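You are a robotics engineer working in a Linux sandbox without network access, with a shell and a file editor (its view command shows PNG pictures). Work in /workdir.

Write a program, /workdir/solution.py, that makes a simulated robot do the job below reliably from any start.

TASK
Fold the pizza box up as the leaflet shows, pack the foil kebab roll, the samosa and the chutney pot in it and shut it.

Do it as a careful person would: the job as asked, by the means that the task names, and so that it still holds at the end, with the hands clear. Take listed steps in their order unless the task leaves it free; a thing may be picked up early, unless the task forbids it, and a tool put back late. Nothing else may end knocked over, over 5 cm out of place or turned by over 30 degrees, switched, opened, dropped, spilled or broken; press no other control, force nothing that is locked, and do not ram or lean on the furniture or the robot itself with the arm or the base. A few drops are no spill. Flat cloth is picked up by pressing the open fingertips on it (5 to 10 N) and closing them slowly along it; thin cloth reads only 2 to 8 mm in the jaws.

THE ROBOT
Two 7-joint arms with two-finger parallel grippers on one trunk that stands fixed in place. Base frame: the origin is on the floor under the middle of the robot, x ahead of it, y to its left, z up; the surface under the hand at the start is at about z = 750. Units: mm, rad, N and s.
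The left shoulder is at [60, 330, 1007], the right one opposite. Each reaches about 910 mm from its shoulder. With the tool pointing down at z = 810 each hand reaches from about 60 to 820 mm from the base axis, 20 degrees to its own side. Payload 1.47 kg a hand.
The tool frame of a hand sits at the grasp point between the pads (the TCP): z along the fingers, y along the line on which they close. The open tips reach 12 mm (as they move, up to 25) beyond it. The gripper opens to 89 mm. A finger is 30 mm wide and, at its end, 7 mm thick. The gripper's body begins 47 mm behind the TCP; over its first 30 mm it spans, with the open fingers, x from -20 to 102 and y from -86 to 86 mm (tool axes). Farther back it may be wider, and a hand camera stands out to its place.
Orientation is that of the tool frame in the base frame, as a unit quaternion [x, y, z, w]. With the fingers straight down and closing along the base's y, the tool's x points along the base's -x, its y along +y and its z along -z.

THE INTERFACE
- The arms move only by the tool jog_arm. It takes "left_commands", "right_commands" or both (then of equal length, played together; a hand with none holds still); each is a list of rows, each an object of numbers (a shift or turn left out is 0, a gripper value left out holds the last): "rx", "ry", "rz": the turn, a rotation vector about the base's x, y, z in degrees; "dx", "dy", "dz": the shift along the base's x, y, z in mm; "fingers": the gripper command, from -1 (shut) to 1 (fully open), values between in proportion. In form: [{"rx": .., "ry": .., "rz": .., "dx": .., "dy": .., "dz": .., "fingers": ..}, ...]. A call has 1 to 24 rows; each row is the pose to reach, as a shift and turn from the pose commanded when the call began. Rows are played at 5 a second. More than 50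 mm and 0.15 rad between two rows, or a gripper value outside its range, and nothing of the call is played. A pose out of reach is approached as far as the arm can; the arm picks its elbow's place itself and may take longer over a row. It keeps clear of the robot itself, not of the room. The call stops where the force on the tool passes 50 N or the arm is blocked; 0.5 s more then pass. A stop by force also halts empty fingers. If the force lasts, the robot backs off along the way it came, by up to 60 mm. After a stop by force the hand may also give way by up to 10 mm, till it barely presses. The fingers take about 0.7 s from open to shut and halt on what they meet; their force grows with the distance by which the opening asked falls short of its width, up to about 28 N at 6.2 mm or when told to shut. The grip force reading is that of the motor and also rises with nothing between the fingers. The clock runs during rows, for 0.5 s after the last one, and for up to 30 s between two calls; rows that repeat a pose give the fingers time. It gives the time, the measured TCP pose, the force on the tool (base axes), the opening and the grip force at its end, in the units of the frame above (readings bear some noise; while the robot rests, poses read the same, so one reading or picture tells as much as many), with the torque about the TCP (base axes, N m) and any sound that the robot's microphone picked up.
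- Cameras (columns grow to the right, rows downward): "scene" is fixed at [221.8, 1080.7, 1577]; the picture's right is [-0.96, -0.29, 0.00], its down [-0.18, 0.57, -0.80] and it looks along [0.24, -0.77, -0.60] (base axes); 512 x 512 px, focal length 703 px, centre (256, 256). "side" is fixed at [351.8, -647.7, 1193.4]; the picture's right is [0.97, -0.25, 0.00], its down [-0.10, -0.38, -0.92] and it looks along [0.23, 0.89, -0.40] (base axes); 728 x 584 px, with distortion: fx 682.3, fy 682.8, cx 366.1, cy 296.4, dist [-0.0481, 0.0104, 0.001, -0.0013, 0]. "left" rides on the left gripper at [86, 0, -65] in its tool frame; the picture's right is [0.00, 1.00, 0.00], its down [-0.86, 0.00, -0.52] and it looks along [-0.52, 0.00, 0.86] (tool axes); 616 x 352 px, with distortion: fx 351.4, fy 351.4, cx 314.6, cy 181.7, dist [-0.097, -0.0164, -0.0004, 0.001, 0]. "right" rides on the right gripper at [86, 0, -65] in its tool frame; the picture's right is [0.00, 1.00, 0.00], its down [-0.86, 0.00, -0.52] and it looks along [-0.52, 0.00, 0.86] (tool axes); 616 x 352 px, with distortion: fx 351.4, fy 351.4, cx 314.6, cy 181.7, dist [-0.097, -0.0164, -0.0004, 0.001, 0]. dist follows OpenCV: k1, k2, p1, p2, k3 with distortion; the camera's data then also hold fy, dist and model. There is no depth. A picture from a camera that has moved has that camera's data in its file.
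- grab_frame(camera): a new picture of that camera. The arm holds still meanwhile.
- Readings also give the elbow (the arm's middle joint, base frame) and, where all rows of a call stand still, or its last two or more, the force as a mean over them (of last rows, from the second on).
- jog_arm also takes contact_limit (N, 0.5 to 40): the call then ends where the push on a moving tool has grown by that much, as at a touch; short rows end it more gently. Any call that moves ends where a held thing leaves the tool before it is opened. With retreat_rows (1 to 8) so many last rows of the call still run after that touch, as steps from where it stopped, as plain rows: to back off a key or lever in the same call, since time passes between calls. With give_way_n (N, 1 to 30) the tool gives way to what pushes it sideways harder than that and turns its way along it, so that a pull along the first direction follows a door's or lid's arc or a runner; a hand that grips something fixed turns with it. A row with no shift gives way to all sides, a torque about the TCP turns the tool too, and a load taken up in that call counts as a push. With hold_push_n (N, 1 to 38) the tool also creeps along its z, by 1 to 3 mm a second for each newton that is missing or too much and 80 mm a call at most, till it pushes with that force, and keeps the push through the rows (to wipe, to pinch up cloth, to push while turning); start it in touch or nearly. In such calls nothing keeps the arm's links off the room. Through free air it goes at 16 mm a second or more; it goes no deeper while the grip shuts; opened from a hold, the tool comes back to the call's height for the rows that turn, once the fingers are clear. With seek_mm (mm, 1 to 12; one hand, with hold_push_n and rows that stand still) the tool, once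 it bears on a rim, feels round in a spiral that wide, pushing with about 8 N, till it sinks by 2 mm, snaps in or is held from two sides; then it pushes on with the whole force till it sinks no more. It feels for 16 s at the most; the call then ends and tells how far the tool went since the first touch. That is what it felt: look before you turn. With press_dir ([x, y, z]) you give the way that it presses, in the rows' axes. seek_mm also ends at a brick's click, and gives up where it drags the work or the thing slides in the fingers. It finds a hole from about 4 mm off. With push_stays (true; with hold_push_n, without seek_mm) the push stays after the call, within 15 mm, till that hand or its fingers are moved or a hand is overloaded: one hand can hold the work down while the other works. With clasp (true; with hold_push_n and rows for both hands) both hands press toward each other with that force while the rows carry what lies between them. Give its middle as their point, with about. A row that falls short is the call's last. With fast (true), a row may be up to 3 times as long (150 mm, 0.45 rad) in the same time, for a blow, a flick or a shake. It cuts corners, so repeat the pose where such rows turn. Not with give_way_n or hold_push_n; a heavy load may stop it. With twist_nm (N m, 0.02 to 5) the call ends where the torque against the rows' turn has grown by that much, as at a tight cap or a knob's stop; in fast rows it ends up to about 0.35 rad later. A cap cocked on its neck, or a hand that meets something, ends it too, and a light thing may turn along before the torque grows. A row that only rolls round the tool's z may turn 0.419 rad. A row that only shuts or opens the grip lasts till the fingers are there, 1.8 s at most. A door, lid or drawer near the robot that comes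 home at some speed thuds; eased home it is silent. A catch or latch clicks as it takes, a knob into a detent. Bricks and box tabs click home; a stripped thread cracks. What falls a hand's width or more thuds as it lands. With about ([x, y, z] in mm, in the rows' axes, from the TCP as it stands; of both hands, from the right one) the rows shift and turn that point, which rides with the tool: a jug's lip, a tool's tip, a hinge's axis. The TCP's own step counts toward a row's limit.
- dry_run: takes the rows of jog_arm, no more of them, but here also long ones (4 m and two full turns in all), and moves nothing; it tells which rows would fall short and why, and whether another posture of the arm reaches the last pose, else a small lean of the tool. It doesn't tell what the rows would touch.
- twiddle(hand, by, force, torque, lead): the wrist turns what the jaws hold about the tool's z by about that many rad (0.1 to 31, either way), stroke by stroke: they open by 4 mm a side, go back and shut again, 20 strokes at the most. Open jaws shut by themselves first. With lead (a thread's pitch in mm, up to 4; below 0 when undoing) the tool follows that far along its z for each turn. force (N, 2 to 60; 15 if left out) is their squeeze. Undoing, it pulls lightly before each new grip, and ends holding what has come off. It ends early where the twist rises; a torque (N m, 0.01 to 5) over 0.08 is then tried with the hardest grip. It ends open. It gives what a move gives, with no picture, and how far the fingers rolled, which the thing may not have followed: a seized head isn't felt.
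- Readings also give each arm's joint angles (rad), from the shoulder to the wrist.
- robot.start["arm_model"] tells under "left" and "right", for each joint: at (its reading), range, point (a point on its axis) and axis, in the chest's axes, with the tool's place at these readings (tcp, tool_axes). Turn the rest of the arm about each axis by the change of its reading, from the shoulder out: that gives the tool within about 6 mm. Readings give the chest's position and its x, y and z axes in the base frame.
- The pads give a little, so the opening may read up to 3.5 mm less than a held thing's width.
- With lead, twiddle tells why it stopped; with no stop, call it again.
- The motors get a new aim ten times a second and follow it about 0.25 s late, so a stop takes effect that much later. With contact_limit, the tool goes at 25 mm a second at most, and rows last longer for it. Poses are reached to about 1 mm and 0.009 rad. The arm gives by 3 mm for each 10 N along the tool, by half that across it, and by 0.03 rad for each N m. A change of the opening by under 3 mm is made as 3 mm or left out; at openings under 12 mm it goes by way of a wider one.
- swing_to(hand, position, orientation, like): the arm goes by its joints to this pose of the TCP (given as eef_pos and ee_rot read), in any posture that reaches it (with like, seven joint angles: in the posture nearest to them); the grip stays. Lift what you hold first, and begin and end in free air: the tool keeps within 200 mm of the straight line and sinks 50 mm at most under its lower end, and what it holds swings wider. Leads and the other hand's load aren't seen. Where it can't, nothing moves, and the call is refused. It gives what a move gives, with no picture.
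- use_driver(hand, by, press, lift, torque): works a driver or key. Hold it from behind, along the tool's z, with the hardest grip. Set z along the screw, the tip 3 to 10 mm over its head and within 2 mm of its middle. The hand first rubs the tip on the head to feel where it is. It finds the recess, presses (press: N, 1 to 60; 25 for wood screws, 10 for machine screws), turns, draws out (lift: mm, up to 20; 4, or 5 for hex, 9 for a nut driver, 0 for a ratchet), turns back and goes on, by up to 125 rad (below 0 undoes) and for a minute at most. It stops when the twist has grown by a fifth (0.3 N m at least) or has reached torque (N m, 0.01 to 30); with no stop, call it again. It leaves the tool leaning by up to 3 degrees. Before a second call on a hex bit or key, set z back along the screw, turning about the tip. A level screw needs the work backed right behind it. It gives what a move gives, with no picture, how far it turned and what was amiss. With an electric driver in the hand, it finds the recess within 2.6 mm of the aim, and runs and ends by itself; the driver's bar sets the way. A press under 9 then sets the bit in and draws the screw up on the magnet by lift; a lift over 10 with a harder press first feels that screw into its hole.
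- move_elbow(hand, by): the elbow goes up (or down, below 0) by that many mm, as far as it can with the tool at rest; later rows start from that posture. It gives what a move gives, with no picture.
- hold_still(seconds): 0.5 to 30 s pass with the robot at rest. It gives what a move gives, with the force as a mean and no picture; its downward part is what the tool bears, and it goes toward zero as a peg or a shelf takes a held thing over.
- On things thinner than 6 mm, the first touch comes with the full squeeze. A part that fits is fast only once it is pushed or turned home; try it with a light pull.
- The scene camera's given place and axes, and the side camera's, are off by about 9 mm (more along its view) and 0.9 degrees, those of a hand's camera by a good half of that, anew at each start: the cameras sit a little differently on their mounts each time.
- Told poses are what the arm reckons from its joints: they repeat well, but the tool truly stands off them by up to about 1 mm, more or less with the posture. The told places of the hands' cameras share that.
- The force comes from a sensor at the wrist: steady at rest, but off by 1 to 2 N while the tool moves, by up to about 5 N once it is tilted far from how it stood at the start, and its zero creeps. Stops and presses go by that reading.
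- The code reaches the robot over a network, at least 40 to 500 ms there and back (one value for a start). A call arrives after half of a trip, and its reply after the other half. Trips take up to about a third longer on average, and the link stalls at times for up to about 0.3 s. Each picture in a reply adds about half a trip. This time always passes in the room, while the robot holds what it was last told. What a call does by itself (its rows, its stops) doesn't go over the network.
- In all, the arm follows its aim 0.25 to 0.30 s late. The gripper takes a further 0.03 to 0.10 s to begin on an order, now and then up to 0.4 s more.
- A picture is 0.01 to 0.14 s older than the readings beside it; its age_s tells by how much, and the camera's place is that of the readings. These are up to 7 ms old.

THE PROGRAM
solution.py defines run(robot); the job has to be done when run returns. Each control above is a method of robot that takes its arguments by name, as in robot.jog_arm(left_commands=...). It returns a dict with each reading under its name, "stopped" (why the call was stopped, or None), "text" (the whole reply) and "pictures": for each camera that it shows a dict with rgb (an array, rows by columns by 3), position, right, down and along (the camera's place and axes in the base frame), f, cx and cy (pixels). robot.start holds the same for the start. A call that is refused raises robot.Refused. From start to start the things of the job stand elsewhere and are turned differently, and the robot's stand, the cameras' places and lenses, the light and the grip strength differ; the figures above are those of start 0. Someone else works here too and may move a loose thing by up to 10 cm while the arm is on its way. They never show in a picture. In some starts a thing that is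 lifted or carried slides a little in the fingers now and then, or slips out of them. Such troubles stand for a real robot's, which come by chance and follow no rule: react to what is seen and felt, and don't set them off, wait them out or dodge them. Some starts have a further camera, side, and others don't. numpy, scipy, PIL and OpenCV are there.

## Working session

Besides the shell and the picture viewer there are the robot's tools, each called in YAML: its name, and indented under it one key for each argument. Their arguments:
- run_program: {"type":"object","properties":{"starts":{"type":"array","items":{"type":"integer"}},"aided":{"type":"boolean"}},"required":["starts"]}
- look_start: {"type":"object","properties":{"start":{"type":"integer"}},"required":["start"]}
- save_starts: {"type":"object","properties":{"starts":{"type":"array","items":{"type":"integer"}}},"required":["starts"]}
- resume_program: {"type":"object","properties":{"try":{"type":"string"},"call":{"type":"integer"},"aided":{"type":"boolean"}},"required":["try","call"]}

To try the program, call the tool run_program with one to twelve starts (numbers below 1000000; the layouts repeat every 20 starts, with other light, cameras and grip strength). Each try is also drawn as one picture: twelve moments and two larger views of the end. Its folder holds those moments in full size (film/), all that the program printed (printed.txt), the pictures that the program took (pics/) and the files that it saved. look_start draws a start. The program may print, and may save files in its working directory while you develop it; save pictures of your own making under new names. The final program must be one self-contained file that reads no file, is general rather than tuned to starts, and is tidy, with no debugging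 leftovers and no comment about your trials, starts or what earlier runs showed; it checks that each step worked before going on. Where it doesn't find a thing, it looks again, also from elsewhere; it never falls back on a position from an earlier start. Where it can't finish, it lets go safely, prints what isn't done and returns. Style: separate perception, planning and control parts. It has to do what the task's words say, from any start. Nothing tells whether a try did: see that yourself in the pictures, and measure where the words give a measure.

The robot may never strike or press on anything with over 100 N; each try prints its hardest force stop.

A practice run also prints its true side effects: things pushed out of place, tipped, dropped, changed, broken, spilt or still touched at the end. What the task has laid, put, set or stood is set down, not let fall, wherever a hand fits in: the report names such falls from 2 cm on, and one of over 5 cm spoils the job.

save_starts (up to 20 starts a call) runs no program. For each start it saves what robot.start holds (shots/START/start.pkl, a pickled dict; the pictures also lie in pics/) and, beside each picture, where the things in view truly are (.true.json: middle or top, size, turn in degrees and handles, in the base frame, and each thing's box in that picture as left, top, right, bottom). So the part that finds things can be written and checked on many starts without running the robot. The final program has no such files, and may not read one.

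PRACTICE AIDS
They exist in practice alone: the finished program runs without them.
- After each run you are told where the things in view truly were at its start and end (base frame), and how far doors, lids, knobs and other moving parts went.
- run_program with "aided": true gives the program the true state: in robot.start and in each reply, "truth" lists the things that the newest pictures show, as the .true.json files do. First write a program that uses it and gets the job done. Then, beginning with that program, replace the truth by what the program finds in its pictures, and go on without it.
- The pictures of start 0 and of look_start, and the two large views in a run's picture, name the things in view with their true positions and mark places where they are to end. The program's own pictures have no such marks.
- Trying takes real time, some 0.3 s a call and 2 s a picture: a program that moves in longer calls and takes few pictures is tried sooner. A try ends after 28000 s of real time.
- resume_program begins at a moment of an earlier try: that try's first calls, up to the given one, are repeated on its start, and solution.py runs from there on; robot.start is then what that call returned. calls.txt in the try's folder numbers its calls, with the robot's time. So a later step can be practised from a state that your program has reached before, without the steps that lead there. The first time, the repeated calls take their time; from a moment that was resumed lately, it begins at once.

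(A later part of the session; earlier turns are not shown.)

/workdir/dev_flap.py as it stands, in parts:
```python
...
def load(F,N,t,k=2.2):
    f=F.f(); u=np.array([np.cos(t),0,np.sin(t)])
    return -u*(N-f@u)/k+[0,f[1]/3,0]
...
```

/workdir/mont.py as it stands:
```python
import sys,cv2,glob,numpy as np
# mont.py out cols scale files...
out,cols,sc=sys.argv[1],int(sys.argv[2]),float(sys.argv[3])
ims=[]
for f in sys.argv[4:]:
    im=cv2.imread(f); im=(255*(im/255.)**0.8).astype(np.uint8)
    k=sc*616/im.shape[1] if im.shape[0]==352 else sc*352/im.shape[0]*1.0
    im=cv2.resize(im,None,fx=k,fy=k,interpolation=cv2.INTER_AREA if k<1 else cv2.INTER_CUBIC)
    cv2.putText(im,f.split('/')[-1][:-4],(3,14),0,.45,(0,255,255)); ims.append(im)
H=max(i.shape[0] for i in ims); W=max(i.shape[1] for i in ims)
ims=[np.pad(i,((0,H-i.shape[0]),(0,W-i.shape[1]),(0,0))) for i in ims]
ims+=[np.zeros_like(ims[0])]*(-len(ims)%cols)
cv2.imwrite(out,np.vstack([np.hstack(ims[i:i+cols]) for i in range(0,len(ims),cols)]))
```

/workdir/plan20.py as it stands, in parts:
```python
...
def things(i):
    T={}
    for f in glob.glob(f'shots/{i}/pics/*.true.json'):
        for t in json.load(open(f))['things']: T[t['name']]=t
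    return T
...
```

```bash
cd /workdir && for r in 030 031 032 033 034 049 050 051; do echo "=== $r"; ls runs/${r}_start0 | tr '\n' ' '; echo; sed -n '/^def run/,$p' runs/${r}_start0/solution.py; done
```

```text
=== 030
calls.txt film film.png log.pkl pics printed.txt solution.py 
def run(robot):
    g=Rig(robot); h='right'
    c,B=np.array([456,147.5,750.]),rot('z',-1)
    at,rep=pinch(g,h,c,B,None)
    rep('start')
    g.move(h,at(-56.5,-56.5,68)); rep('turned')
    g.move(h,at(-80,-56.5,68),at(-104,-54,66)); rep('open')
    for rho,yo in ((90,-104),(105,-102),(120,-99),(135,-98.5),(150,-98),(165,-98),(175,-98)):
        t=np.radians(rho); yi=-90+38*np.sin(t)-1.5*np.cos(t); z=56+38*np.cos(t)+1.5*np.sin(t)
        g.move(h,at(yo,yi,z),step=5); rep(rho)
    p,M,_=at(-98,-88.5,17)
    g.move(h,(p,M,-1)); g.grip(h,-1); rep('squeeze')
    g.shot('side'); g.shot('scene'); g.shot('left')
    g.save()
=== 031
calls.txt film film.png log.pkl pics printed.txt solution.py 
def run(robot):
    g=Rig(robot); h='right'
    c,B=np.array([456,147.5,750.]),rot('z',-1)
    at,rep=pinch(g,h,c,B,None)
    rep('start')
    p,M=g.pose(h)
    for i in range(5):
        g.move(h,(g.cmd[h][0]+[0,0,3],M)); rep(i)
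    g.shot('side'); g.shot('scene'); g.shot('left')
    g.grip(h,cmdf(30)); rep('open'); g.move(h,(g.cmd[h][0]+[0,0,50],M)); rep('up')
    g.shot('side'); g.shot('scene'); g.shot('left')
    g.save()
=== 032
calls.txt film film.png log.pkl pics printed.txt solution.py 
def run(robot):
    g=Rig(robot); h='right'
    c,B=np.array([456,147.5,750.]),rot('z',-1)
    at,rep=pinch(g,h,c,B,None)
    rep('start')
    def relax(fz=2):
        f=g.force(h); g.play({h:[(g.cmd[h][0]+(f-[0,0,fz])/[4,4,3],g.cmd[h][1],-1)]},keep=True)
    for i in range(3): relax(); rep('relax')
    for a in (4,4,4,-4,-4,-4):
        p,M=g.cmd[h]; gap=g.last[h+'_finger_gap']; piv=p+M[:,2]*25-B[:,1]*gap/2; Q=rot(B[:,0],a)
        g.play({h:[(piv+Q@(p-piv),Q@M,-1)]},keep=True); rep(a); relax(); rep('  ')
    g.shot('side'); g.shot('scene'); g.shot('left')
    g.save()
=== 033
calls.txt film film.png log.pkl pics printed.txt solution.py 
def run(robot):
    g=Rig(robot); h='right'
    c,B=np.array([456,147.5,750.]),rot('z',-1)
    at,rep=pinch(g,h,c,B,None)
    rep('start')
    def relax(fz=2):
        f=g.force(h); g.play({h:[(g.cmd[h][0]+(f-[0,0,fz])/[4,4,3],g.cmd[h][1],-1)]},keep=True)
    g.last=robot.hold_still(seconds=2); rep('wait')
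    for a in (-4,-4,-4,4,4,4):
        p,M=g.cmd[h]; gap=g.last[h+'_finger_gap']; piv=p+M[:,2]*25+B[:,1]*gap/2; Q=rot(B[:,0],a)
        g.play({h:[(piv+Q@(p-piv),Q@M,-1)]},keep=True); rep(a); relax(6); rep('  ')
    g.shot('left')
    g.grip(h,cmdf(25)); rep('open'); g.move(h,(g.cmd[h][0]+[0,0,50],None)); rep('up')
    g.shot('side'); g.shot('scene'); g.shot('left')
    g.save()
=== 034
calls.txt film film.png log.pkl pics printed.txt solution.py 
def run(robot):
    g=Rig(robot); h='right'
    c,B=np.array([457,148,750.]),rot('z',-1)
    g.move('left',(g.cmd['left'][0]+[0,0,40],None)); g.sync('left'); g.move('left',(g.cmd['left'][0]+[0,0,80],None)); g.show('left')
    transit(g,'left',(450,380,900),blade((0,1,0)))
    g.move(h,(g.cmd[h][0]+[0,-108,0],rot('z',1)@g.cmd[h][1]),step=15); g.show(h); print(angles(g))
    g.grip(h,cmdf(30)); g.move(h,(g.cmd[h][0]+[0,0,45],None)); g.grip(h,-1)
    c,B=look(g)
    M=B@blade((1,0,0)); g.move(h,(tcp(c+B@[0,-90,60],M,0),M))
    for z in (56,52,48,44):
        g.play({h:[(tcp(c+B@[0,-90,z],M,0),M,-1)]*2},keep=True); g.show(h,z); print(angles(g))
    g.move(h,(tcp(c+B@[0,-90,100],M,0),M))
    c,B=look(g)
    holder(g,'right',c,B,(-15,245),bias=0.15*B[:,0])
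    F=Flap(g,'left',c+B@[87,260,0],B[:,0],46.5,B@blade((1,0,0)),'right lid wing')
    transit(g,'left',F.to([53,0,20]),F.M)
    g.shot('left')
    fold(F,158,v=True)
    g.shot('scene')
    g.save()
=== 049
calls.txt film film.png log.pkl pics printed.txt solution.py trace.pkl 
def run(robot):
    g=Rig(robot)
    try:
        c,B=look(g); B=np.eye(3); T=g.truth()
        g.move('right',(g.cmd['right'][0]+[0,-100,70],None)); hop(g,'right',(450,-280,950),blade((0,-1,0)))
        g.move('left',(g.cmd['left'][0]+[0,0,60],None))
        for name,h,head,w,lean,spot in (('foil kebab roll','left',85,36,12,(38,25)),('samosa','left',103,49,0,(-35,45)),('chutney pot','right',-90,51,8,(-35,-25))):
            t=T[name]; p=np.array(t['centre'],float); d=rot('z',head)[:,0]
            M=blade(d); ax=d*np.sign(d[1]); M=rot(ax,-lean)@M
            tip=lambda p,z:tcp(np.r_[p[:2],750+z],M,w)
            if h=='right': g.move('left',(g.cmd['left'][0]+[0,200,60],None))
            hop(g,h,tip(p,150)-[30,0,0],M); g.grip(h,cmdf(w+26)); g.shot(h); g.move(h,(tip(p,70),M)); g.shot(h)
            g.last=robot.hold_still(seconds=1.5); f0=g.force(h)
            g.move(h,(tip(p,5+lean*.6),M),step=15); g.shot(h); g.show(h,name)
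            for k in (6,3,0,-3):
                g.grip(h,cmdf(w+k)); print(w+k,g.last[h+'_finger_gap'],g.last[h+'_gripper_force'],g.force(h))
            g.move(h,(tip(p,70),M),step=15); g.last=robot.hold_still(seconds=1.5); print('weight',g.force(h)-f0,g.last[h+'_finger_gap'],g.last[h+'_gripper_force'],g.truth().get(name)); g.shot(h)
            q=c+[*spot,0]
            g.move(h,(tip(p,125)-[20,0,0],M),(tip(q,125),M),step=30); g.move(h,(tip(q,9+lean*.6),M),step=15); g.show(h,'down')
            g.grip(h,cmdf(w+14)); g.move(h,(tip(q,130),M),step=20); g.shot(h); print(g.truth(g.seen).get(name))
        g.move('right',(g.cmd['right'][0]+[0,-150,30],None))
        c,B=look(g); g.shot('side')
    finally: g.save()
=== 050
calls.txt film film.png log.pkl pics printed.txt solution.py trace.pkl 
def run(robot):
    g=Rig(robot)
    try:
        c,B=look(g); B=rot('z',-.7); g.shot('left'); T=g.truth(g.seen); T['foil kebab roll']={'centre':[635,176,764]}
        for name,h,head,w,lean,spot in (('foil kebab roll','left',79,36,0,(38,30)),):
            t=T[name]; p=np.array(t['centre'],float); d=rot('z',head)[:,0]
            M=blade(d); ax=d*np.sign(d[1]); M=rot(ax,-lean)@M
            tip=lambda p,z:tcp(np.r_[p[:2],750+z],M,w)
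            hop(g,h,tip(p,190),M); g.grip(h,cmdf(w+20)); g.move(h,(tip(p,70),M))
            g.last=robot.hold_still(seconds=3); f0=g.force(h)
            g.move(h,(tip(p,5+lean*.6),M),step=15); g.show(h,name)
            for k in (3,0,-3):
                g.grip(h,cmdf(w+k)); print(w+k,g.last[h+'_finger_gap'],g.last[h+'_gripper_force'],g.force(h))
            g.move(h,(tip(p,70),M),step=15); g.last=robot.hold_still(seconds=3); print('weight',g.force(h)-f0,g.last[h+'_finger_gap'],g.last[h+'_gripper_force'],g.truth().get(name))
            q=c+[*spot,0]
            g.move(h,(tip(p,135),M)); M=blade(B[:,1]); g.move(h,(tip(q,135),M),step=30); g.move(h,(tip(q,9+lean*.6),M),step=15); g.show(h,'down')
            g.grip(h,cmdf(w+12)); g.move(h,(tip(q,170),M),step=20)
        c,B=look(g); B=rot('z',-.7)
        at,go,rep=clasp(g,c,B,26)
        g.grip('left',-1); hop(g,'left',at('left',26,0,128,60)[0],at('left',26,0,128)[1])
        p,M=at('right',26,0,128,60); g.grip('right',-1)
        hop(g,'right',(330,100,950),M); g.move('right',(p,M))
        g.shot('side')
        go([(26,0,128)]); go([(26,0,100)],8); go([(26,0,85.5)],4); g.shot('side')
        for a,b in ((38,0),(50,0),(62,0),(72,3),(80,8),(85,14),(88,22),(89,32),(89,42),(89,52),(89,62),(89,72)):
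            go([(a,b,85.5)])
            if np.linalg.norm(boxpose(g)[0]-c)>35: break
        g.shot('side')
    finally: g.save()
=== 051
calls.txt film film.png log.pkl pics printed.txt solution.py trace.pkl 
def run(robot):
    g=Rig(robot)
    try:
        c,B=np.array([454,39,750.]),rot('z',-.7)
        at,go,rep=clasp(g,c,B,26)
        for h in g.cmd: g.cmd[h]=at(h,89,72,85.5)
        go([(89,79,85.5)])
        go([(89,79,96)],3)
        go([(89,79,105,40)])
        g.move('right',(g.cmd['right'][0]+[0,-120,60],None))
        for i in range(3): g.last=robot.hold_still(seconds=3); print(angles(g))
        M=blade((1,0,0)); P=lambda z:(tcp(c+B@[0,-45,z],M,0),M)
        g.move('left',(g.cmd['left'][0]+[0,0,40],None),P(150))
        for z in (110,95,85,75,68,62,58,55,53,51): g.move('left',P(z),step=6,keep=True); print(z,angles(g),g.force('left'),g.pose('left')[0][2]-774.1)
        g.last=robot.hold_still(seconds=3)
        g.move('left',P(65),step=3); g.move('left',P(150)); g.move('left',(g.cmd['left'][0]+[0,250,50],None)); g.shot('side')
        for i in (1,3,10,30):
            g.last=robot.hold_still(seconds=i); T=g.truth(); print(g.last['t'],{k[10:]:v['now'] for k,v in T.items() if 'now' in v})
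        g.shot('side'); g.shot('scene')
    finally: g.save()
```

```bash
cd /workdir && python3 plan20.py | cut -c1-260; cat shots/0/pics/*scene*.true.json | head -c 5000; ls shots/0/pics; python3 -c "
import pickle
s=pickle.load(open('shots/3/start.pkl','rb')); print(s.keys()); print({k:(v if k!='rgb' else v.shape) for k,v in s['pictures']['left'].items()})"
```

```text
0 [0. 0.] [503.  51.] 15.0 [('foi', [725.0, 146.0]), ('sam', [682.0, 258.0]), ('chu', [718.0, -86.0])] ['chutney pot', 'curry plate', 'foil kebab roll', 'holder cap', 'jug lid', 'peach saucer', 'samosa', 'toothpick holder']
1 [-100.  -50.] [476.  97.] 10.0 [('foi', [710.0, 45.0]), ('sam', [650.0, 353.0]), ('chu', [726.0, -61.0])] ['chutney pot', 'foil kebab roll', 'peach saucer', 'samosa', 'tumbler']
2 [   0. -100.] [496.  79.] 1.0 [('foi', [710.0, 67.0]), ('sam', [684.0, 310.0]), ('chu', [730.0, -38.0])] ['chutney pot', 'foil kebab roll', 'holder cap', 'samosa', 'toothpick holder']
3 [-50. -50.] [517. 197.] 5.0 [('foi', [729.0, 73.0]), ('sam', [731.0, 229.0]), ('chu', [649.0, -40.0])] 
4 [ -50. -100.] [527. 123.] 11.0 [('foi', [743.0, 151.0]), ('sam', [730.0, 264.0]), ('chu', [715.0, -67.0])] 
5 [ 50. -50.] [532. 204.] 32.0 [('foi', [751.0, 57.0]), ('sam', [738.0, 196.0]), ('chu', [615.0, -72.0])] 
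6 [  0. -50.] [527.  82.] 14.0 [('foi', [728.0, 62.0]), ('sam', [704.0, 276.0]), ('chu', [712.0, -95.0])] 
7 [   0. -150.] [552.  86.] 18.0 [('foi', [738.0, 121.0]), ('sam', [740.0, 225.0]), ('chu', [747.0, -20.0])] 
8 [   0. -100.] [491.  92.] -5.0 [('foi', [718.0, 153.0]), ('sam', [730.0, 282.0]), ('chu', [715.0, -94.0])] 
9 [  50. -150.] [503. 190.] 32.0 [('foi', [720.0, 169.0]), ('sam', [722.0, 283.0]), ('chu', [711.0, -25.0])] 
10 [ 50. -50.] [480. 134.] 1.0 [('foi', [737.0, 138.0]), ('sam', [703.0, 294.0]), ('chu', [727.0, -34.0])] 
11 [-100.    0.] [519. 198.] 11.0 [('foi', [736.0, 44.0]), ('sam', [735.0, 177.0]), ('chu', [696.0, -63.0])] 
12 [   0. -100.] [559. 116.] 20.0 [('foi', [753.0, 115.0]), ('sam', [733.0, 262.0]), ('chu', [727.0, -78.0])] 
13 [   0. -100.] [527. 147.] 20.0 [('foi', [748.0, 91.0]), ('sam', [692.0, 352.0]), ('chu', [742.0, -24.0])] 
14 [ -50. -200.] [489.  66.] 19.0 [('foi', [728.0, 143.0]), ('sam', [685.0, 332.0]), ('chu', [721.0, -93.0])] 
15 [  0. -50.] [506. 139.] 8.0 [('foi', [718.0, 64.0]), ('sam', [740.0, 217.0]), ('chu', [685.0, -70.0])] 
16 [ -50. -100.] [527.  64.] 24.0 [('foi', [734.0, 97.0]), ('sam', [689.0, 343.0]), ('chu', [745.0, -26.0])] 
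17 [ -50. -100.] [531. 161.] 13.0 [('foi', [718.0, 146.0]), ('sam', [713.0, 288.0]), ('chu', [696.0, -77.0])] 
18 [  50. -150.] [532.  66.] 23.0 [('foi', [731.0, 34.0]), ('sam', [707.0, 228.0]), ('chu', [738.0, -82.0])] 
19 [-50. -50.] [515.  93.] 25.0 [('foi', [737.0, 144.0]), ('sam', [665.0, 328.0]), ('chu', [739.0, -71.0])] 
{"time_s": 0.0, "things": [{"name": "pizza box", "centre": [503.0, 51.0, 751.0], "size": [183.0, 193.0, 3.0], "yaw": 15.0, "tilt": 0, "foot_top_z": [750.0, 753.0], "box": [227, 234, 330, 299]}, {"name": "foil kebab roll", "centre": [725.0, 146.0, 764.0], "size": [105.0, 36.0, 28.0], "yaw": -95.0, "tilt": 0, "foot_top_z": [750.0, 778.0], "box": [130, 248, 171, 289]}, {"name": "pizza box inside", "top": [503.0, 52.0, 753.0], "size": [156.0, 156.0], "yaw": 15.0}, {"name": "samosa", "centre": [682.0, 258.0, 764.0], "size": [55.0, 49.0, 29.0], "yaw": 103.0, "tilt": 0, "foot_top_z": [750.0, 779.0], "box": [131, 299, 161, 325]}, {"name": "chutney pot", "centre": [718.0, -86.0, 764.0], "size": [51.0, 51.0, 29.0], "yaw": -30.0, "tilt": 0, "foot_top_z": [750.0, 779.0], "box": [187, 192, 211, 215]}, {"name": "toothpick holder", "centre": [429.0, -161.0, 764.0], "size": [29.0, 29.0, 62.0], "yaw": -46.0, "tilt": 90, "foot_top_z": [750.0, 779.0], "box": [325, 196, 357, 218]}, {"name": "holder cap", "centre": [405.0, -184.0, 764.0], "size": [29.0, 29.0, 11.0], "yaw": -49.0, "tilt": 90, "foot_top_z": [750.0, 779.0], "box": [352, 195, 360, 211]}, {"name": "pizza box left front ear", "centre": [421.0, -98.0, 751.0], "handles": [[437.0, -117.0, 751.0]], "moves": "turns", "axis": [-0.97, -0.26, 0.0], "pivot": [413.0, -70.0, 751.0], "now": -0.0, "shut_open": [90.0, 0.0], "box": [326, 220, 351, 237]}, {"name": "pizza box inner wall", "centre": [551.0, -126.0, 751.0], "handles":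 [[555.0, -143.0, 751.0]], "moves": "turns", "axis": [-0.97, -0.26, 0.0], "pivot": [544.0, -100.0, 751.0], "now": -0.0, "shut_open": [90.0, 0.0], "box": [238, 204, 323, 219]}, {"name": "pizza box wall top", "centre": [543.0, -97.0, 751.0], "moves": "turns", "axis": [-0.97, -0.26, 0.0], "pivot": [542.0, -94.0, 751.0], "now": -0.0, "shut_open": [90.0, 0.0], "box": [237, 218, 323, 221]}, {"name": "pizza box front wall", "centre": [535.0, -68.0, 751.0], "moves": "turns", "axis": [-0.97, -0.26, 0.0], "pivot": [528.0, -43.0, 751.0], "now": -0.0, "shut_open": [90.0, 0.0], "box": [234, 219, 326, 236]}, {"name": "curry plate", "centre": [446.0, -317.0, 764.0], "size": [185.0, 185.0, 28.0], "yaw": -50.0, "tilt": 0, "foot_top_z": [750.0, 778.0], "box": [317, 146, 390, 188]}, {"name": "peach saucer", "centre": [595.0, -195.0, 761.0], "size": [138.0, 138.0, 22.0], "yaw": -90.0, "tilt": 0, "foot_top_z": [750.0, 772.0], "box": [238, 169, 301, 203]}, {"name": "jug lid", "centre": [632.0, -402.0, 970.0], "size": [182.0, 149.0, 29.0], "yaw": 28.0, "tilt": 0, "foot_top_z": [955.0, 984.0], "box": [240, 47, 299, 73]}, {"name": "pizza box left side", "centre": [389.0, 20.0, 751.0], "moves": "turns", "axis": [-0.26, 0.97, 0.0], "pivot": [415.0, 27.0, 751.0], "now": 0.0, "shut_open": [90.0, 0.0], "box": [325, 237, 359, 299]}, {"name": "pizza box left lid wing", "centre": [336.0, 259.0, 751.0], "handles": [[317.0, 267.0, 751.0]], "moves": "turns", "axis": [-0.26, 0.97, 0.0], "pivot": [357.0, 261.0, 751.0], "now": 0.0, "shut_open": [90.0, 0.0], "box": [328, 321, 361, 396]}]}000_left.json
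000_left.png
000_left.true.json
000_right.json
000_right.png
000_right.true.json
000_scene.json
000_scene.png
000_scene.true.json
000_side.json
000_side.png
000_side.true.json
dict_keys(['stopped', 'text', 't', 'left_eef_pos', 'left_ee_rot', 'left_ft_force', 'left_moment', 'left_finger_gap', 'left_gripper_force', 'left_joint angles', 'left_elbow', 'right_eef_pos', 'right_ee_rot', 'right_ft_force', 'right_moment', 'right_finger_gap', 'right_gripper_force', 'right_joint angles', 'right_elbow', 'chest position', 'chest axes', 'pictures', 'arm_model'])
{'position': array([ 322.1,  217.3, 1104.8]), 'right': array([1.1e-03, 1.0e+00, 4.0e-04]), 'down': array([ 0.8559, -0.0011,  0.5171]), 'along': array([ 5.171e-01, -2.000e-04, -8.559e-01]), 'f': 351.4, 'cx': 314.6, 'cy': 181.7, 'fy': 351.4, 'dist': array([-0.097 , -0.0164, -0.0004,  0.001 ,  0.    ]), 'model': 'radial', 'age_s': 0.019, 'rgb': (352, 616, 3)}
```

View /workdir/start0/pics/000_scene.png

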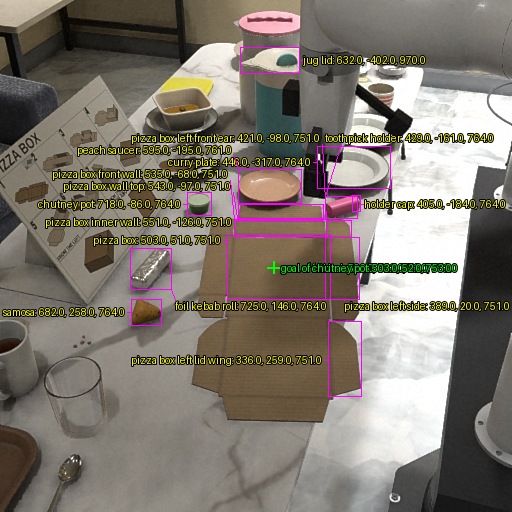

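View /workdir/v/a.png

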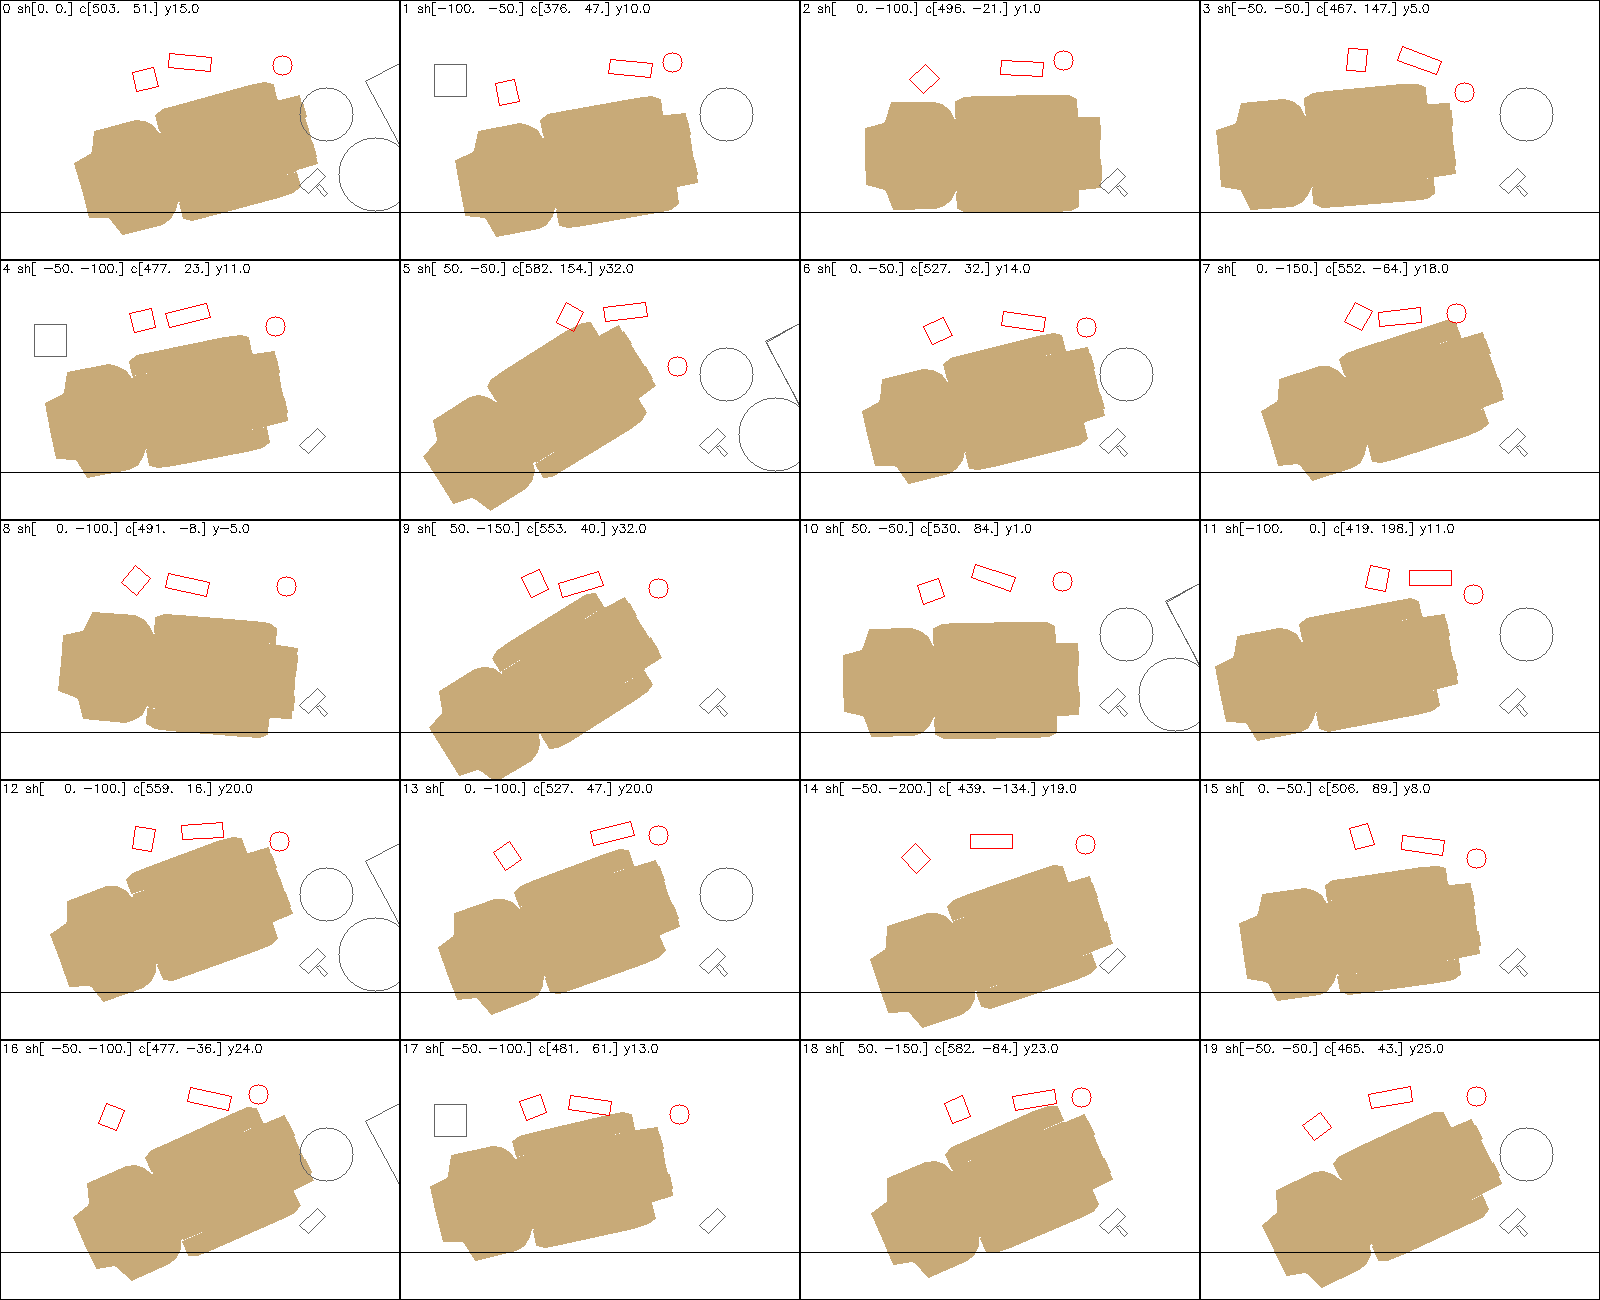

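```bash
cd /workdir && python3 mont.py v/b.png 4 0.62 $(for i in 0 1 2 3 4 5 6 7 8 9; do echo shots/$i/pics/000_left.png shots/$i/pics/000_right.png; done); python3 -c "
import pickle,numpy as np
for i in range(20):
    s=pickle.load(open(f'shots/{i}/start.pkl','rb')); print(i,s['left_eef_pos'],s['right_eef_pos'],s['chest position'],list(s['pictures']),s['left_ee_rot'],s['left_finger_gap'])"
```

```text
0 [384.9, 256.8, 1091.2] [437.2, -153.2, 1030.1] [-0.0, 0.1, 1007.0] ['scene', 'right', 'left', 'side'] [0.0, 1.0, 0.0, 0.0] 88.8
1 [489.1, 261.5, 1017.5] [453.5, -93.5, 1053.4] [0.1, -0.0, 1007.0] ['scene', 'right', 'left', 'side'] [0.002, 1.0, 0.001, 0.0] 88.8
2 [422.8, 188.1, 1047.4] [427.9, -176.0, 1020.3] [0.1, 0.1, 1007.1] ['scene', 'right', 'left', 'side'] [0.0, 1.0, 0.0, 0.0] 88.8
3 [408.2, 217.8, 1039.1] [457.9, -67.6, 987.8] [0.0, -0.1, 1007.0] ['scene', 'right', 'left', 'side'] [0.0, 1.0, 0.001, 0.0] 88.7
4 [479.1, 235.2, 993.3] [427.2, -178.0, 1057.5] [-0.2, -0.1, 1006.9] ['scene', 'right', 'left', 'side'] [0.001, 1.0, 0.0, 0.0] 88.8
5 [409.4, 217.0, 1052.0] [588.6, -239.7, 995.8] [0.0, 0.1, 1007.0] ['scene', 'right', 'left', 'side'] [-0.002, 1.0, -0.001, 0.001] 88.8
6 [411.0, 212.2, 1040.0] [431.6, -166.7, 1028.5] [0.0, 0.0, 1007.1] ['scene', 'right', 'left', 'side'] [0.001, 1.0, 0.0, 0.0] 88.7
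7 [451.6, 101.6, 1022.4] [400.9, -231.6, 1057.6] [-0.1, -0.0, 1006.9] ['scene', 'right', 'left', 'side'] [0.001, 1.0, 0.0, 0.0] 88.7
8 [408.7, 216.5, 1080.1] [432.1, -166.6, 1072.7] [-0.0, 0.2, 1007.0] ['scene', 'right', 'left', 'side'] [0.0, 1.0, 0.0, 0.0] 88.7
9 [428.5, 174.7, 1015.1] [441.7, -224.4, 990.7] [-0.1, -0.1, 1007.0] ['scene', 'right', 'left', 'side'] [0.0, 1.0, -0.001, 0.0] 88.8
10 [477.1, 234.8, 1012.4] [613.6, -238.1, 987.0] [-0.1, 0.1, 1006.8] ['scene', 'right', 'left', 'side'] [0.001, 1.0, 0.0, 0.0] 88.7
11 [381.9, 260.1, 1091.1] [385.4, -70.6, 1056.0] [0.1, -0.1, 1007.2] ['scene', 'right', 'left', 'side'] [0.001, 1.0, 0.001, -0.001] 88.7
12 [368.3, 132.2, 1074.0] [458.8, -236.6, 1011.1] [-0.0, 0.1, 1007.0] ['scene', 'right', 'left', 'side'] [0.001, 1.0, 0.0, 0.0] 88.7
13 [407.9, 219.3, 1035.0] [486.4, -220.6, 987.8] [-0.0, -0.2, 1007.0] ['scene', 'right', 'left', 'side'] [0.0, 1.0, 0.0, 0.001] 88.8
14 [458.8, 56.9, 982.2] [393.8, -243.2, 1091.8] [-0.0, 0.1, 1006.9] ['scene', 'right', 'left', 'side'] [-0.001, 1.0, 0.0, -0.001] 88.7
15 [423.8, 186.7, 1079.9] [379.9, -96.1, 1091.1] [-0.1, -0.1, 1006.9] ['scene', 'right', 'left', 'side'] [-0.001, 1.0, 0.0, 0.0] 88.9
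16 [494.5, 202.8, 986.3] [543.9, -257.0, 983.0] [0.1, 0.2, 1006.9] ['scene', 'right', 'left', 'side'] [0.0, 1.0, 0.0, 0.0] 88.9
17 [458.0, 273.7, 1032.1] [379.1, -97.0, 1070.6] [-0.1, -0.2, 1006.9] ['scene', 'right', 'left', 'side'] [-0.001, 1.0, -0.001, 0.0] 88.7
18 [369.7, 128.8, 1089.3] [405.1, -222.8, 1089.6] [-0.1, -0.0, 1007.0] ['scene', 'right', 'left', 'side'] [0.0, 1.0, 0.0, -0.001] 88.9
19 [456.8, 277.0, 1031.4] [444.6, -126.9, 1006.0] [0.1, 0.2, 1006.9] ['scene', 'right', 'left', 'side'] [0.0, 1.0, 0.0, 0.0] 88.9
```

View /workdir/v/b.png

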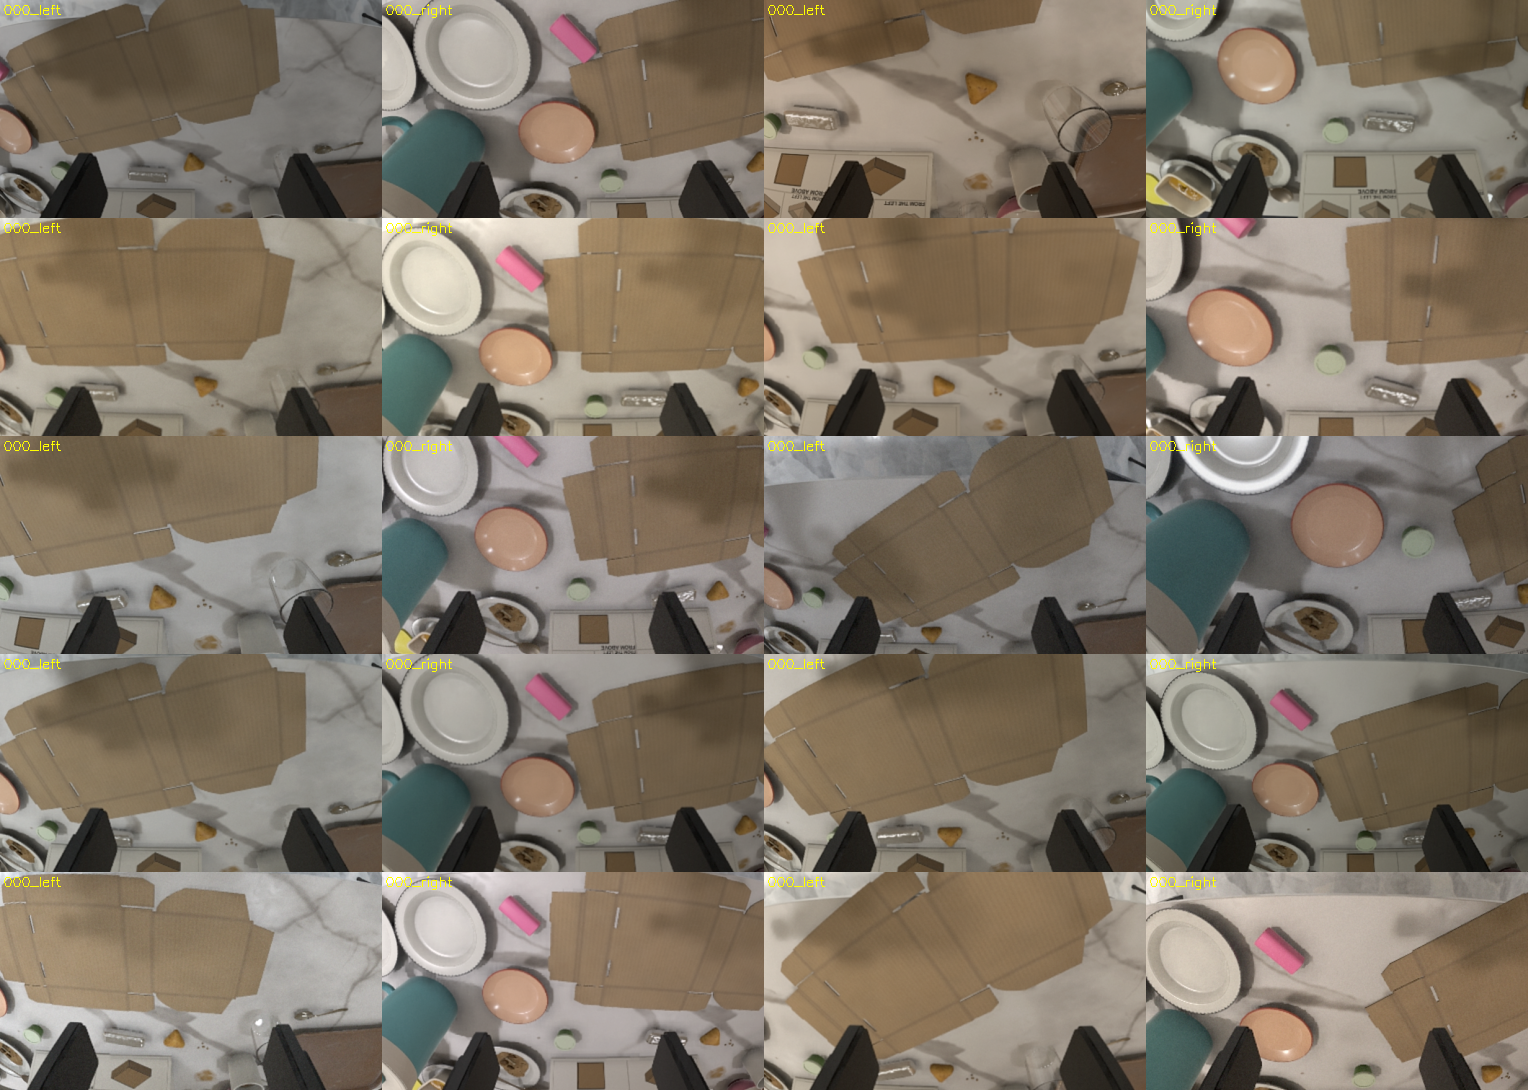

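```bash
cd /workdir && cat runs/*/printed.txt | grep -E "STOP|reach|meet|heard|Refused|SHORT" | sed -E 's/[0-9]+(\.[0-9]+)?/N/g' | cut -c1-330 | sort | uniq -c | sort -rn | head -24; echo; cat runs/049_start0/printed.txt | cut -c1-200; echo; cat runs/050_start0/printed.txt | cut -c1-260; python3 - <<'E'
from plan20 import things
print({things(i)['pizza box']['foot_top_z'][0] for i in range(20)}, {tuple(things(i)[n]['size']) for i in range(20) for n in ('pizza box','samosa','chutney pot','foil kebab roll') if n in things(i)})
E
ls -la --time-style=full-iso runs/028_start0 runs/027_start0 | head -30; tail -3 runs/051_start0/calls.txt
```

```text
      7 ['left hand out of reach, approached as far as the arm can: row N (row N: the arm would meet the other arm; short by N mm and N rad)']
      6 SHORT right [N  N N] [N  N N] ['right hand out of reach, approached as far as the arm can: row N (row N: the arm is stretched; short by N mm and N rad)', 'stops so far: N, the hardest at N N']
      3 STOP stopped in row N (left hand): the force on the tool passed its limit at N N (the readings are from after the stop); the commanded pose is now the measured one
      3 SHORT right [N N N] [N N N] []
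      3 SHORT right [N  N N] [N  N N] []
      2 ['Refused', 'start']
      2 SHORT right [N N.  N] [N N N] []
      2 Refused: it found no way there; nothing moved
      1 {'stopped': None, 'text': 'right hand would fall short: row N, N (row N: the arm would meet the other arm; short by N mm and N rad; no clear posture reaches the last pose from here)', 'right hand would fall short': 'row N, N (row N: the arm would meet the other arm; short by N mm and N rad; no clear posture reaches the last pose
      1 {'stopped': None, 'text': 'left hand would fall short: row N, N (row N: the arm is stretched; short by N mm and N rad; no clear posture reaches the last pose from here)', 'left hand would fall short': 'row N, N (row N: the arm is stretched; short by N mm and N rad; no clear posture reaches the last pose from here)', 'truth': [{'
      1 ['right hand out of reach, approached as far as the arm can: row N (row N: the arm would meet the other arm; short by N mm and N rad)'] [('right', array([N,  N, N]), array([N, N, N]))]
      1 ['right hand out of reach, approached as far as the arm can: row N (row N: the arm is stretched; short by N mm and N rad)'] [('right', array([N. , N, N]), array([N, N, N. ]))]
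      1 ['left hand out of reach, approached as far as the arm can: row N (row N: joint N at its end (N is at the shoulder); short by N mm and N rad)'] [('right', array([N,  -N, N]), array([N,  -N, N])), ('left', array([N,  -N, N]), array([N,  -N, N]))]
      1 ['left hand out of reach, approached as far as the arm can: row N (row N: joint N at its end (N is at the shoulder); short by N mm and N rad)'] [('left', array([N, N, N]), array([N. , N, N]))]
      1 STOP stopped in row N (right hand): the force on the tool passed its limit at N N (the readings are from after the stop); the commanded pose is now the measured one
      1 STOP stopped in row N (right hand): the arm was blocked; the commanded pose is now the measured one
      1 STOP stopped in row N (left hand): the held thing left the tool; the commanded pose is now the measured one
      1 SHORT right [N.  N.  N] [N N N] []
      1 SHORT right [N.   N N] [N  N N] []
      1 SHORT right [N -N N] [N -N N] ['stops so far: N']
      1 SHORT right [N  N.  N] [N  N N] []
      1 SHORT right [N  N N] [N  N N. ] ['right hand out of reach, approached as far as the arm can: row N (row N: the arm is stretched; short by N mm and N rad)', 'stops so far: N, the hardest at N N']
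      1 SHORT right [N  N N. ] [N  N N] []

box [456.0, 40.0, 751.0] 0.0 t0 bw=26 fw=90 iw=88 lbe=86 ls=89 l=-1 lf=100 rbe=86 rlw=49 rs=90 wt=91
foil kebab roll left t 581.5 [720.  145.7 785.7] F [ 0.3 -0.4  0.2] gap 62.1 
42 42.0 0.0 [ 0.3 -0.4  0.2]
39 38.7 0.1 [ 0.3 -0.3  0.1]
36 36.0 0.1 [ 0.3 -0.3  0.1]
33 32.7 0.0 [ 0.2 -0.4  0.2]
weight [ 0.2  0.2 -0.1] 32.7 0.0 {'name': 'foil kebab roll', 'centre': [635.0, 176.0, 764.0], 'size': [105.0, 36.0, 28.0], 'yaw': -101.0, 'tilt': 0, 'foot_top_z': [750.0, 778.0]}
down left t 598.2 [488.8  65.1 790.1] F [ 0.5 -0.4  0. ] gap 32.7 
{'name': 'foil kebab roll', 'centre': [635.0, 176.0, 764.0], 'size': [105.0, 36.0, 28.0], 'yaw': -101.0, 'tilt': 0, 'foot_top_z': [750.0, 778.0]}
samosa left t 612.1 [681.8 256.9 778.4] F [ 0.5 -0.2  0. ] gap 74.7 
55 54.9 0.0 [ 0.5 -0.2  0. ]
52 51.9 0.0 [ 0.3 -0.1  0.1]
49 48.9 0.1 [ 0.4 -0.3  0.2]
46 47.1 4.4 [ 0.7 -0.2  0.3]
weight [-0.1  0.3 -0.4] 47.1 4.4 {'name': 'samosa', 'centre': [682.0, 257.0, 829.0], 'size': [55.0, 49.0, 29.0], 'yaw': 104.0, 'tilt': 0, 'foot_top_z': [815.0, 844.0]}
down left t 628.6 [421.   83.9 781.9] F [ 0.4 -0.4 -0.4] gap 47.1 
{'name': 'samosa', 'centre': [421.0, 84.0, 767.0], 'size': [55.0, 49.0, 29.0], 'yaw': 104.0, 'tilt': 0, 'foot_top_z': [753.0, 782.0]}
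chutney pot right t 646.5 [715.  -86.2 781.8] F [0.1 0.3 0.3] gap 77.1 
57 57.3 0.0 [0.4 0.  0.3]
54 54.3 0.6 [0.  0.2 0.3]
51 51.3 0.3 [0.3 0.3 0.6]
48 50.4 17.0 [0.1 0.  0.3]
weight [-0.1  0.  -0.9] 50.4 17.2 {'name': 'chutney pot', 'centre': [716.0, -87.0, 824.0], 'size': [51.0, 51.0, 29.0], 'yaw': -29.0, 'tilt': 0, 'foot_top_z': [810.0, 839.0]}
down right t 663.4 [418.5  14.1 786.2] F [ 0.3  0.  -0.1] gap 50.4 
{'name': 'chutney pot', 'centre': [417.0, 13.0, 767.0], 'size': [51.0, 51.0, 29.0], 'yaw': -29.0, 'tilt': 0, 'foot_top_z': [753.0, 782.0]}
box [454.0, 39.0, 751.0] -1.0 t0 bw=26 fw=90 iw=88 lbe=86 llw=48 l=-1 lf=100 rlw=49 wt=91

box [454.0, 39.0, 751.0] -1.0 t0 bw=26 fw=90 iw=88 lbe=86 llw=48 l=-1 lf=100 rlw=49 wt=91
foil kebab roll left t 685.5 [634.7 176.3 779.4] F [ 0.1 -0.5  0.3] gap 55.5 
39 38.7 0.0 [ 0.5 -0.4  0.1]
36 36.0 0.4 [ 0.6 -0.4  0.3]
33 32.7 2.2 [ 0.5 -0.3  0.8]
weight [ 0.   0.  -0.9] 32.7 1.3 {'name': 'foil kebab roll', 'centre': [634.0, 176.0, 829.0], 'size': [105.0, 36.0, 28.0], 'yaw': -101.0, 'tilt': 0, 'foot_top_z': [815.0, 843.0]}
down left t 701.7 [492.3  69.5 783.1] F [ 0.3 -0.5 -0.9] gap 32.7 
box [454.0, 39.0, 751.0] -1.0 t0 bw=26 fw=90 iw=88 lbe=86 ls=89 rbe=86 rlw=49 rs=90 wt=91
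(26, 0, 128) box [454.0, 39.0, 751.0] -1.0 t0 bw=26 lbe=86 llw=48 ls=89 l=-1 lf=100 rbe=86 rlw=49 rs=90 | (array([ 0.3, -0.6, -0.4]), array([0.4, 0.3, 0.1])) (array([ 0.2, -0.1,  0.3]), array([ 0.3, -0.3, -0.3]))
(26, 0, 100) box [454.0, 39.0, 751.0] -1.0 t0 bw=24 lbe=86 llw=68 ls=89 l=-1 lf=100 rbe=86 rlw=72 rs=90 | (array([-1.2, -0.1, -0.3]), array([-1.9,  1.3,  0.5])) (array([ 0.5,  0.3, -0. ]), array([ 2.5, -0.6,  0. ]))
(26, 0, 85.5) box [454.0, 39.0, 752.0] -1.0 t0 bw=24 lbe=86 llw=88 ls=89 l=-1 lf=100 rbe=86 rlw=94 rs=90 | (array([-2.6, -0.3,  0.5]), array([-3.6, -0.3,  1.3])) (array([1.4, 0.6, 0.9]), array([ 4.8,  0.6, -0.2]))
(38, 0, 85.5) box [454.0, 39.0, 751.0] -1.0 t0 bw=35 lbe=86 llw=89 ls=89 l=-1 lf=100 rbe=86 rlw=94 rs=90 | (array([-2.6, -0.1, -0.8]), array([-3.6, -0.4,  0.1])) (array([0.6, 0.5, 0.3]), array([ 4.1, -0. , -0.6]))
(50, 0, 85.5) box [455.0, 38.0, 752.0] -1.0 t0 bw=45 lbe=86 llw=90 ls=89 l=2 lf=100 rbe=87 rlw=94 rs=90 | (array([-2.5, -0.5, -1.1]), array([-3.5,  0.6, -0.8])) (array([0.8, 0.5, 0.3]), array([ 3.9, -0.8, -0.6]))
(62, 0, 85.5) box [455.0, 37.0, 752.0] 0.0 t0 bw=55 lbe=87 llw=91 ls=89 l=3 lf=100 rbe=88 rlw=93 rs=90 wt=91 | (array([-1.9, -0. , -1. ]), array([-3.4,  0.7, -0.9])) (array([1.1, 1.3, 0.7]), array([ 3.7, -0.5, -0.4]))
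(72, 3, 85.5) box [455.0, 36.0, 752.0] 0.0 t0 bw=65 iw=88 lbe=88 llw=91 ls=89 l=6 lf=100 rbe=88 rlw=93 rs=90 wt=91 | (array([-1.9, -1.2, -0.9]), array([-2.9,  0.8, -0.2])) (array([0.9, 0.4, 0.8]), array([ 3.4, -0.2, -0.4]))
(80, 8, 85.5) box [455.0, 36.0, 751.0] 0.0 t0 bw=74 iw=88 lbe=88 llw=91 ls=89 l=10 lf=100 rbe=89 rlw=93 rs=90 wt=91 | (array([-1.6, -0.2, -0.6]), array([-3.2,  1.1,  0.5])) (array([1.3, 1. , 0.9]), array([3.6, 0. , 0.7]))
(85, 14, 85.5) box [455.0, 36.0, 751.0] 0.0 t0 bw=82 iw=88 lbe=89 llw=90 ls=89 l=12 lf=100 rbe=89 rlw=94 rs=90 wt=91 | (array([-1.7,  0. ,  0.1]), array([-3.6,  0.5,  1.8])) (array([0.9, 0.8, 1.4]), array([ 4.3, -0.2,  1.5]))
(88, 22, 85.5) box [455.0, 36.0, 751.0] 0.0 t0 bw=89 iw=88 lbe=90 llw=90 ls=89 l=14 lf=100 rbe=90 rlw=94 rs=90 wt=91 | (array([-1.6, -0.4,  0.5]), array([-2.6,  1.4,  0.9])) (array([1.1, 0.4, 2. ]), array([ 3.6, -1.3,  1.8]))
(89, 32, 85.5) box [455.0, 36.0, 751.0] 0.0 t0 bw=90 iw=88 lbe=90 llw=90 ls=89 l=23 lf=100 rbe=90 rlw=94 rs=90 wt=91 | (array([-1.2, -0.1,  0.3]), array([-3.2,  1.5,  1.2])) (array([1.5, 0.8, 1.4]), array([ 3.5, -1.1,  0.7]))
(89, 42, 85.5) box [455.0, 36.0, 751.0] 0.0 t0 fw=90 iw=88 lbe=90 llw=90 ls=89 l=34 lf=100 rbe=90 rlw=94 rs=90 wt=91 | (array([-1.4, -0.9, -0.1]), array([-3.1,  0.9,  0.2])) (array([1.3, 1. , 1.2]), array([3.7, 0.4, 0.7]))
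(89, 52, 85.5) box [455.0, 36.0, 751.0] 0.0 t0 fw=90 iw=88 lbe=90 llw=90 ls=89 l=44 lf=100 rbe=90 rlw=94 rs=90 wt=91 | (array([-1.5, -0.4, -0.2]), array([-3.5,  0.4,  0.8])) (array([1.2, 0.7, 1.5]), array([ 3.9, -0.7,  0.7]))
(89, 62, 85.5) box [455.0, 36.0, 751.0] 0.0 t0 fw=90 iw=88 lbe=90 llw=90 ls=89 l=54 lf=100 rbe=90 rlw=94 rs=90 wt=91 | (array([-0.9, -0.8, -0.2]), array([-3.3,  1.1,  0.8])) (array([1.1, 1.1, 0.9]), array([ 4.3, -1.1,  0.6]))
(89, 72, 85.5) box [455.0, 36.0, 751.0] 0.0 t0 fw=90 iw=88 lbe=90 llw=90 ls=89 l=64 lf=100 rbe=90 rlw=94 rs=90 wt=91 | (array([-1.3, -0.7, -0.1]), array([-3.4,  0.3,  0.9])) (array([1.4, 0.9, 1.1]), array([ 3.2, -0.1,  0.3]))
{750.0} {(105.0, 36.0, 28.0), (183.0, 193.0, 3.0), (55.0, 49.0, 29.0), (51.0, 51.0, 29.0)}
runs/027_start0:
total 1692
drwxr-xr-x  4 agent agent   4096 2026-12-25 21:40:43.374164677 +0000 .
drwxr-xr-x 52 agent agent   4096 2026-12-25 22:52:36.594346601 +0000 ..
-rw-r--r--  1 agent agent   2527 1970-01-01 00:00:00.000000000 +0000 calls.txt
drwxr-xr-x  2 agent agent   4096 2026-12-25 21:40:43.370164676 +0000 film
-rw-r--r--  1 agent agent 903852 1970-01-01 00:00:00.000000000 +0000 film.png
-rw-r--r--  1 agent agent 789792 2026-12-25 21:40:28.353120317 +0000 log.pkl
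drwxr-xr-x  2 agent agent   4096 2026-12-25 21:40:03.941882746 +0000 pics
-rw-r--r--  1 agent agent   2286 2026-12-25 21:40:28.350200274 +0000 printed.txt
-rw-r--r--  1 agent agent  12183 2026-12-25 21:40:02.150639445 +0000 solution.py

runs/028_start0:
total 7528
drwxr-xr-x  4 agent agent    4096 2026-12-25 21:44:51.862175157 +0000 .
drwxr-xr-x 52 agent agent    4096 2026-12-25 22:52:36.594346601 +0000 ..
-rw-r--r--  1 agent agent    2736 1970-01-01 00:00:00.000000000 +0000 calls.txt
drwxr-xr-x  2 agent agent    4096 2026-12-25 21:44:51.846175157 +0000 film
-rw-r--r--  1 agent agent 1154007 1970-01-01 00:00:00.000000000 +0000 film.png
-rw-r--r--  1 agent agent 6506527 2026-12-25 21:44:37.508238426 +0000 log.pkl
drwxr-xr-x  2 agent agent    4096 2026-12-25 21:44:37.491794204 +0000 pics
-rw-r--r--  1 agent agent    7659 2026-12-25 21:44:36.686395718 +0000 printed.txt
-rw-r--r--  1 agent agent   13628 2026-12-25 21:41:58.470296203 +0000 solution.py
440 837.0 s hold_still
441 837.4 s grab_frame
442 837.9 s grab_frame
```

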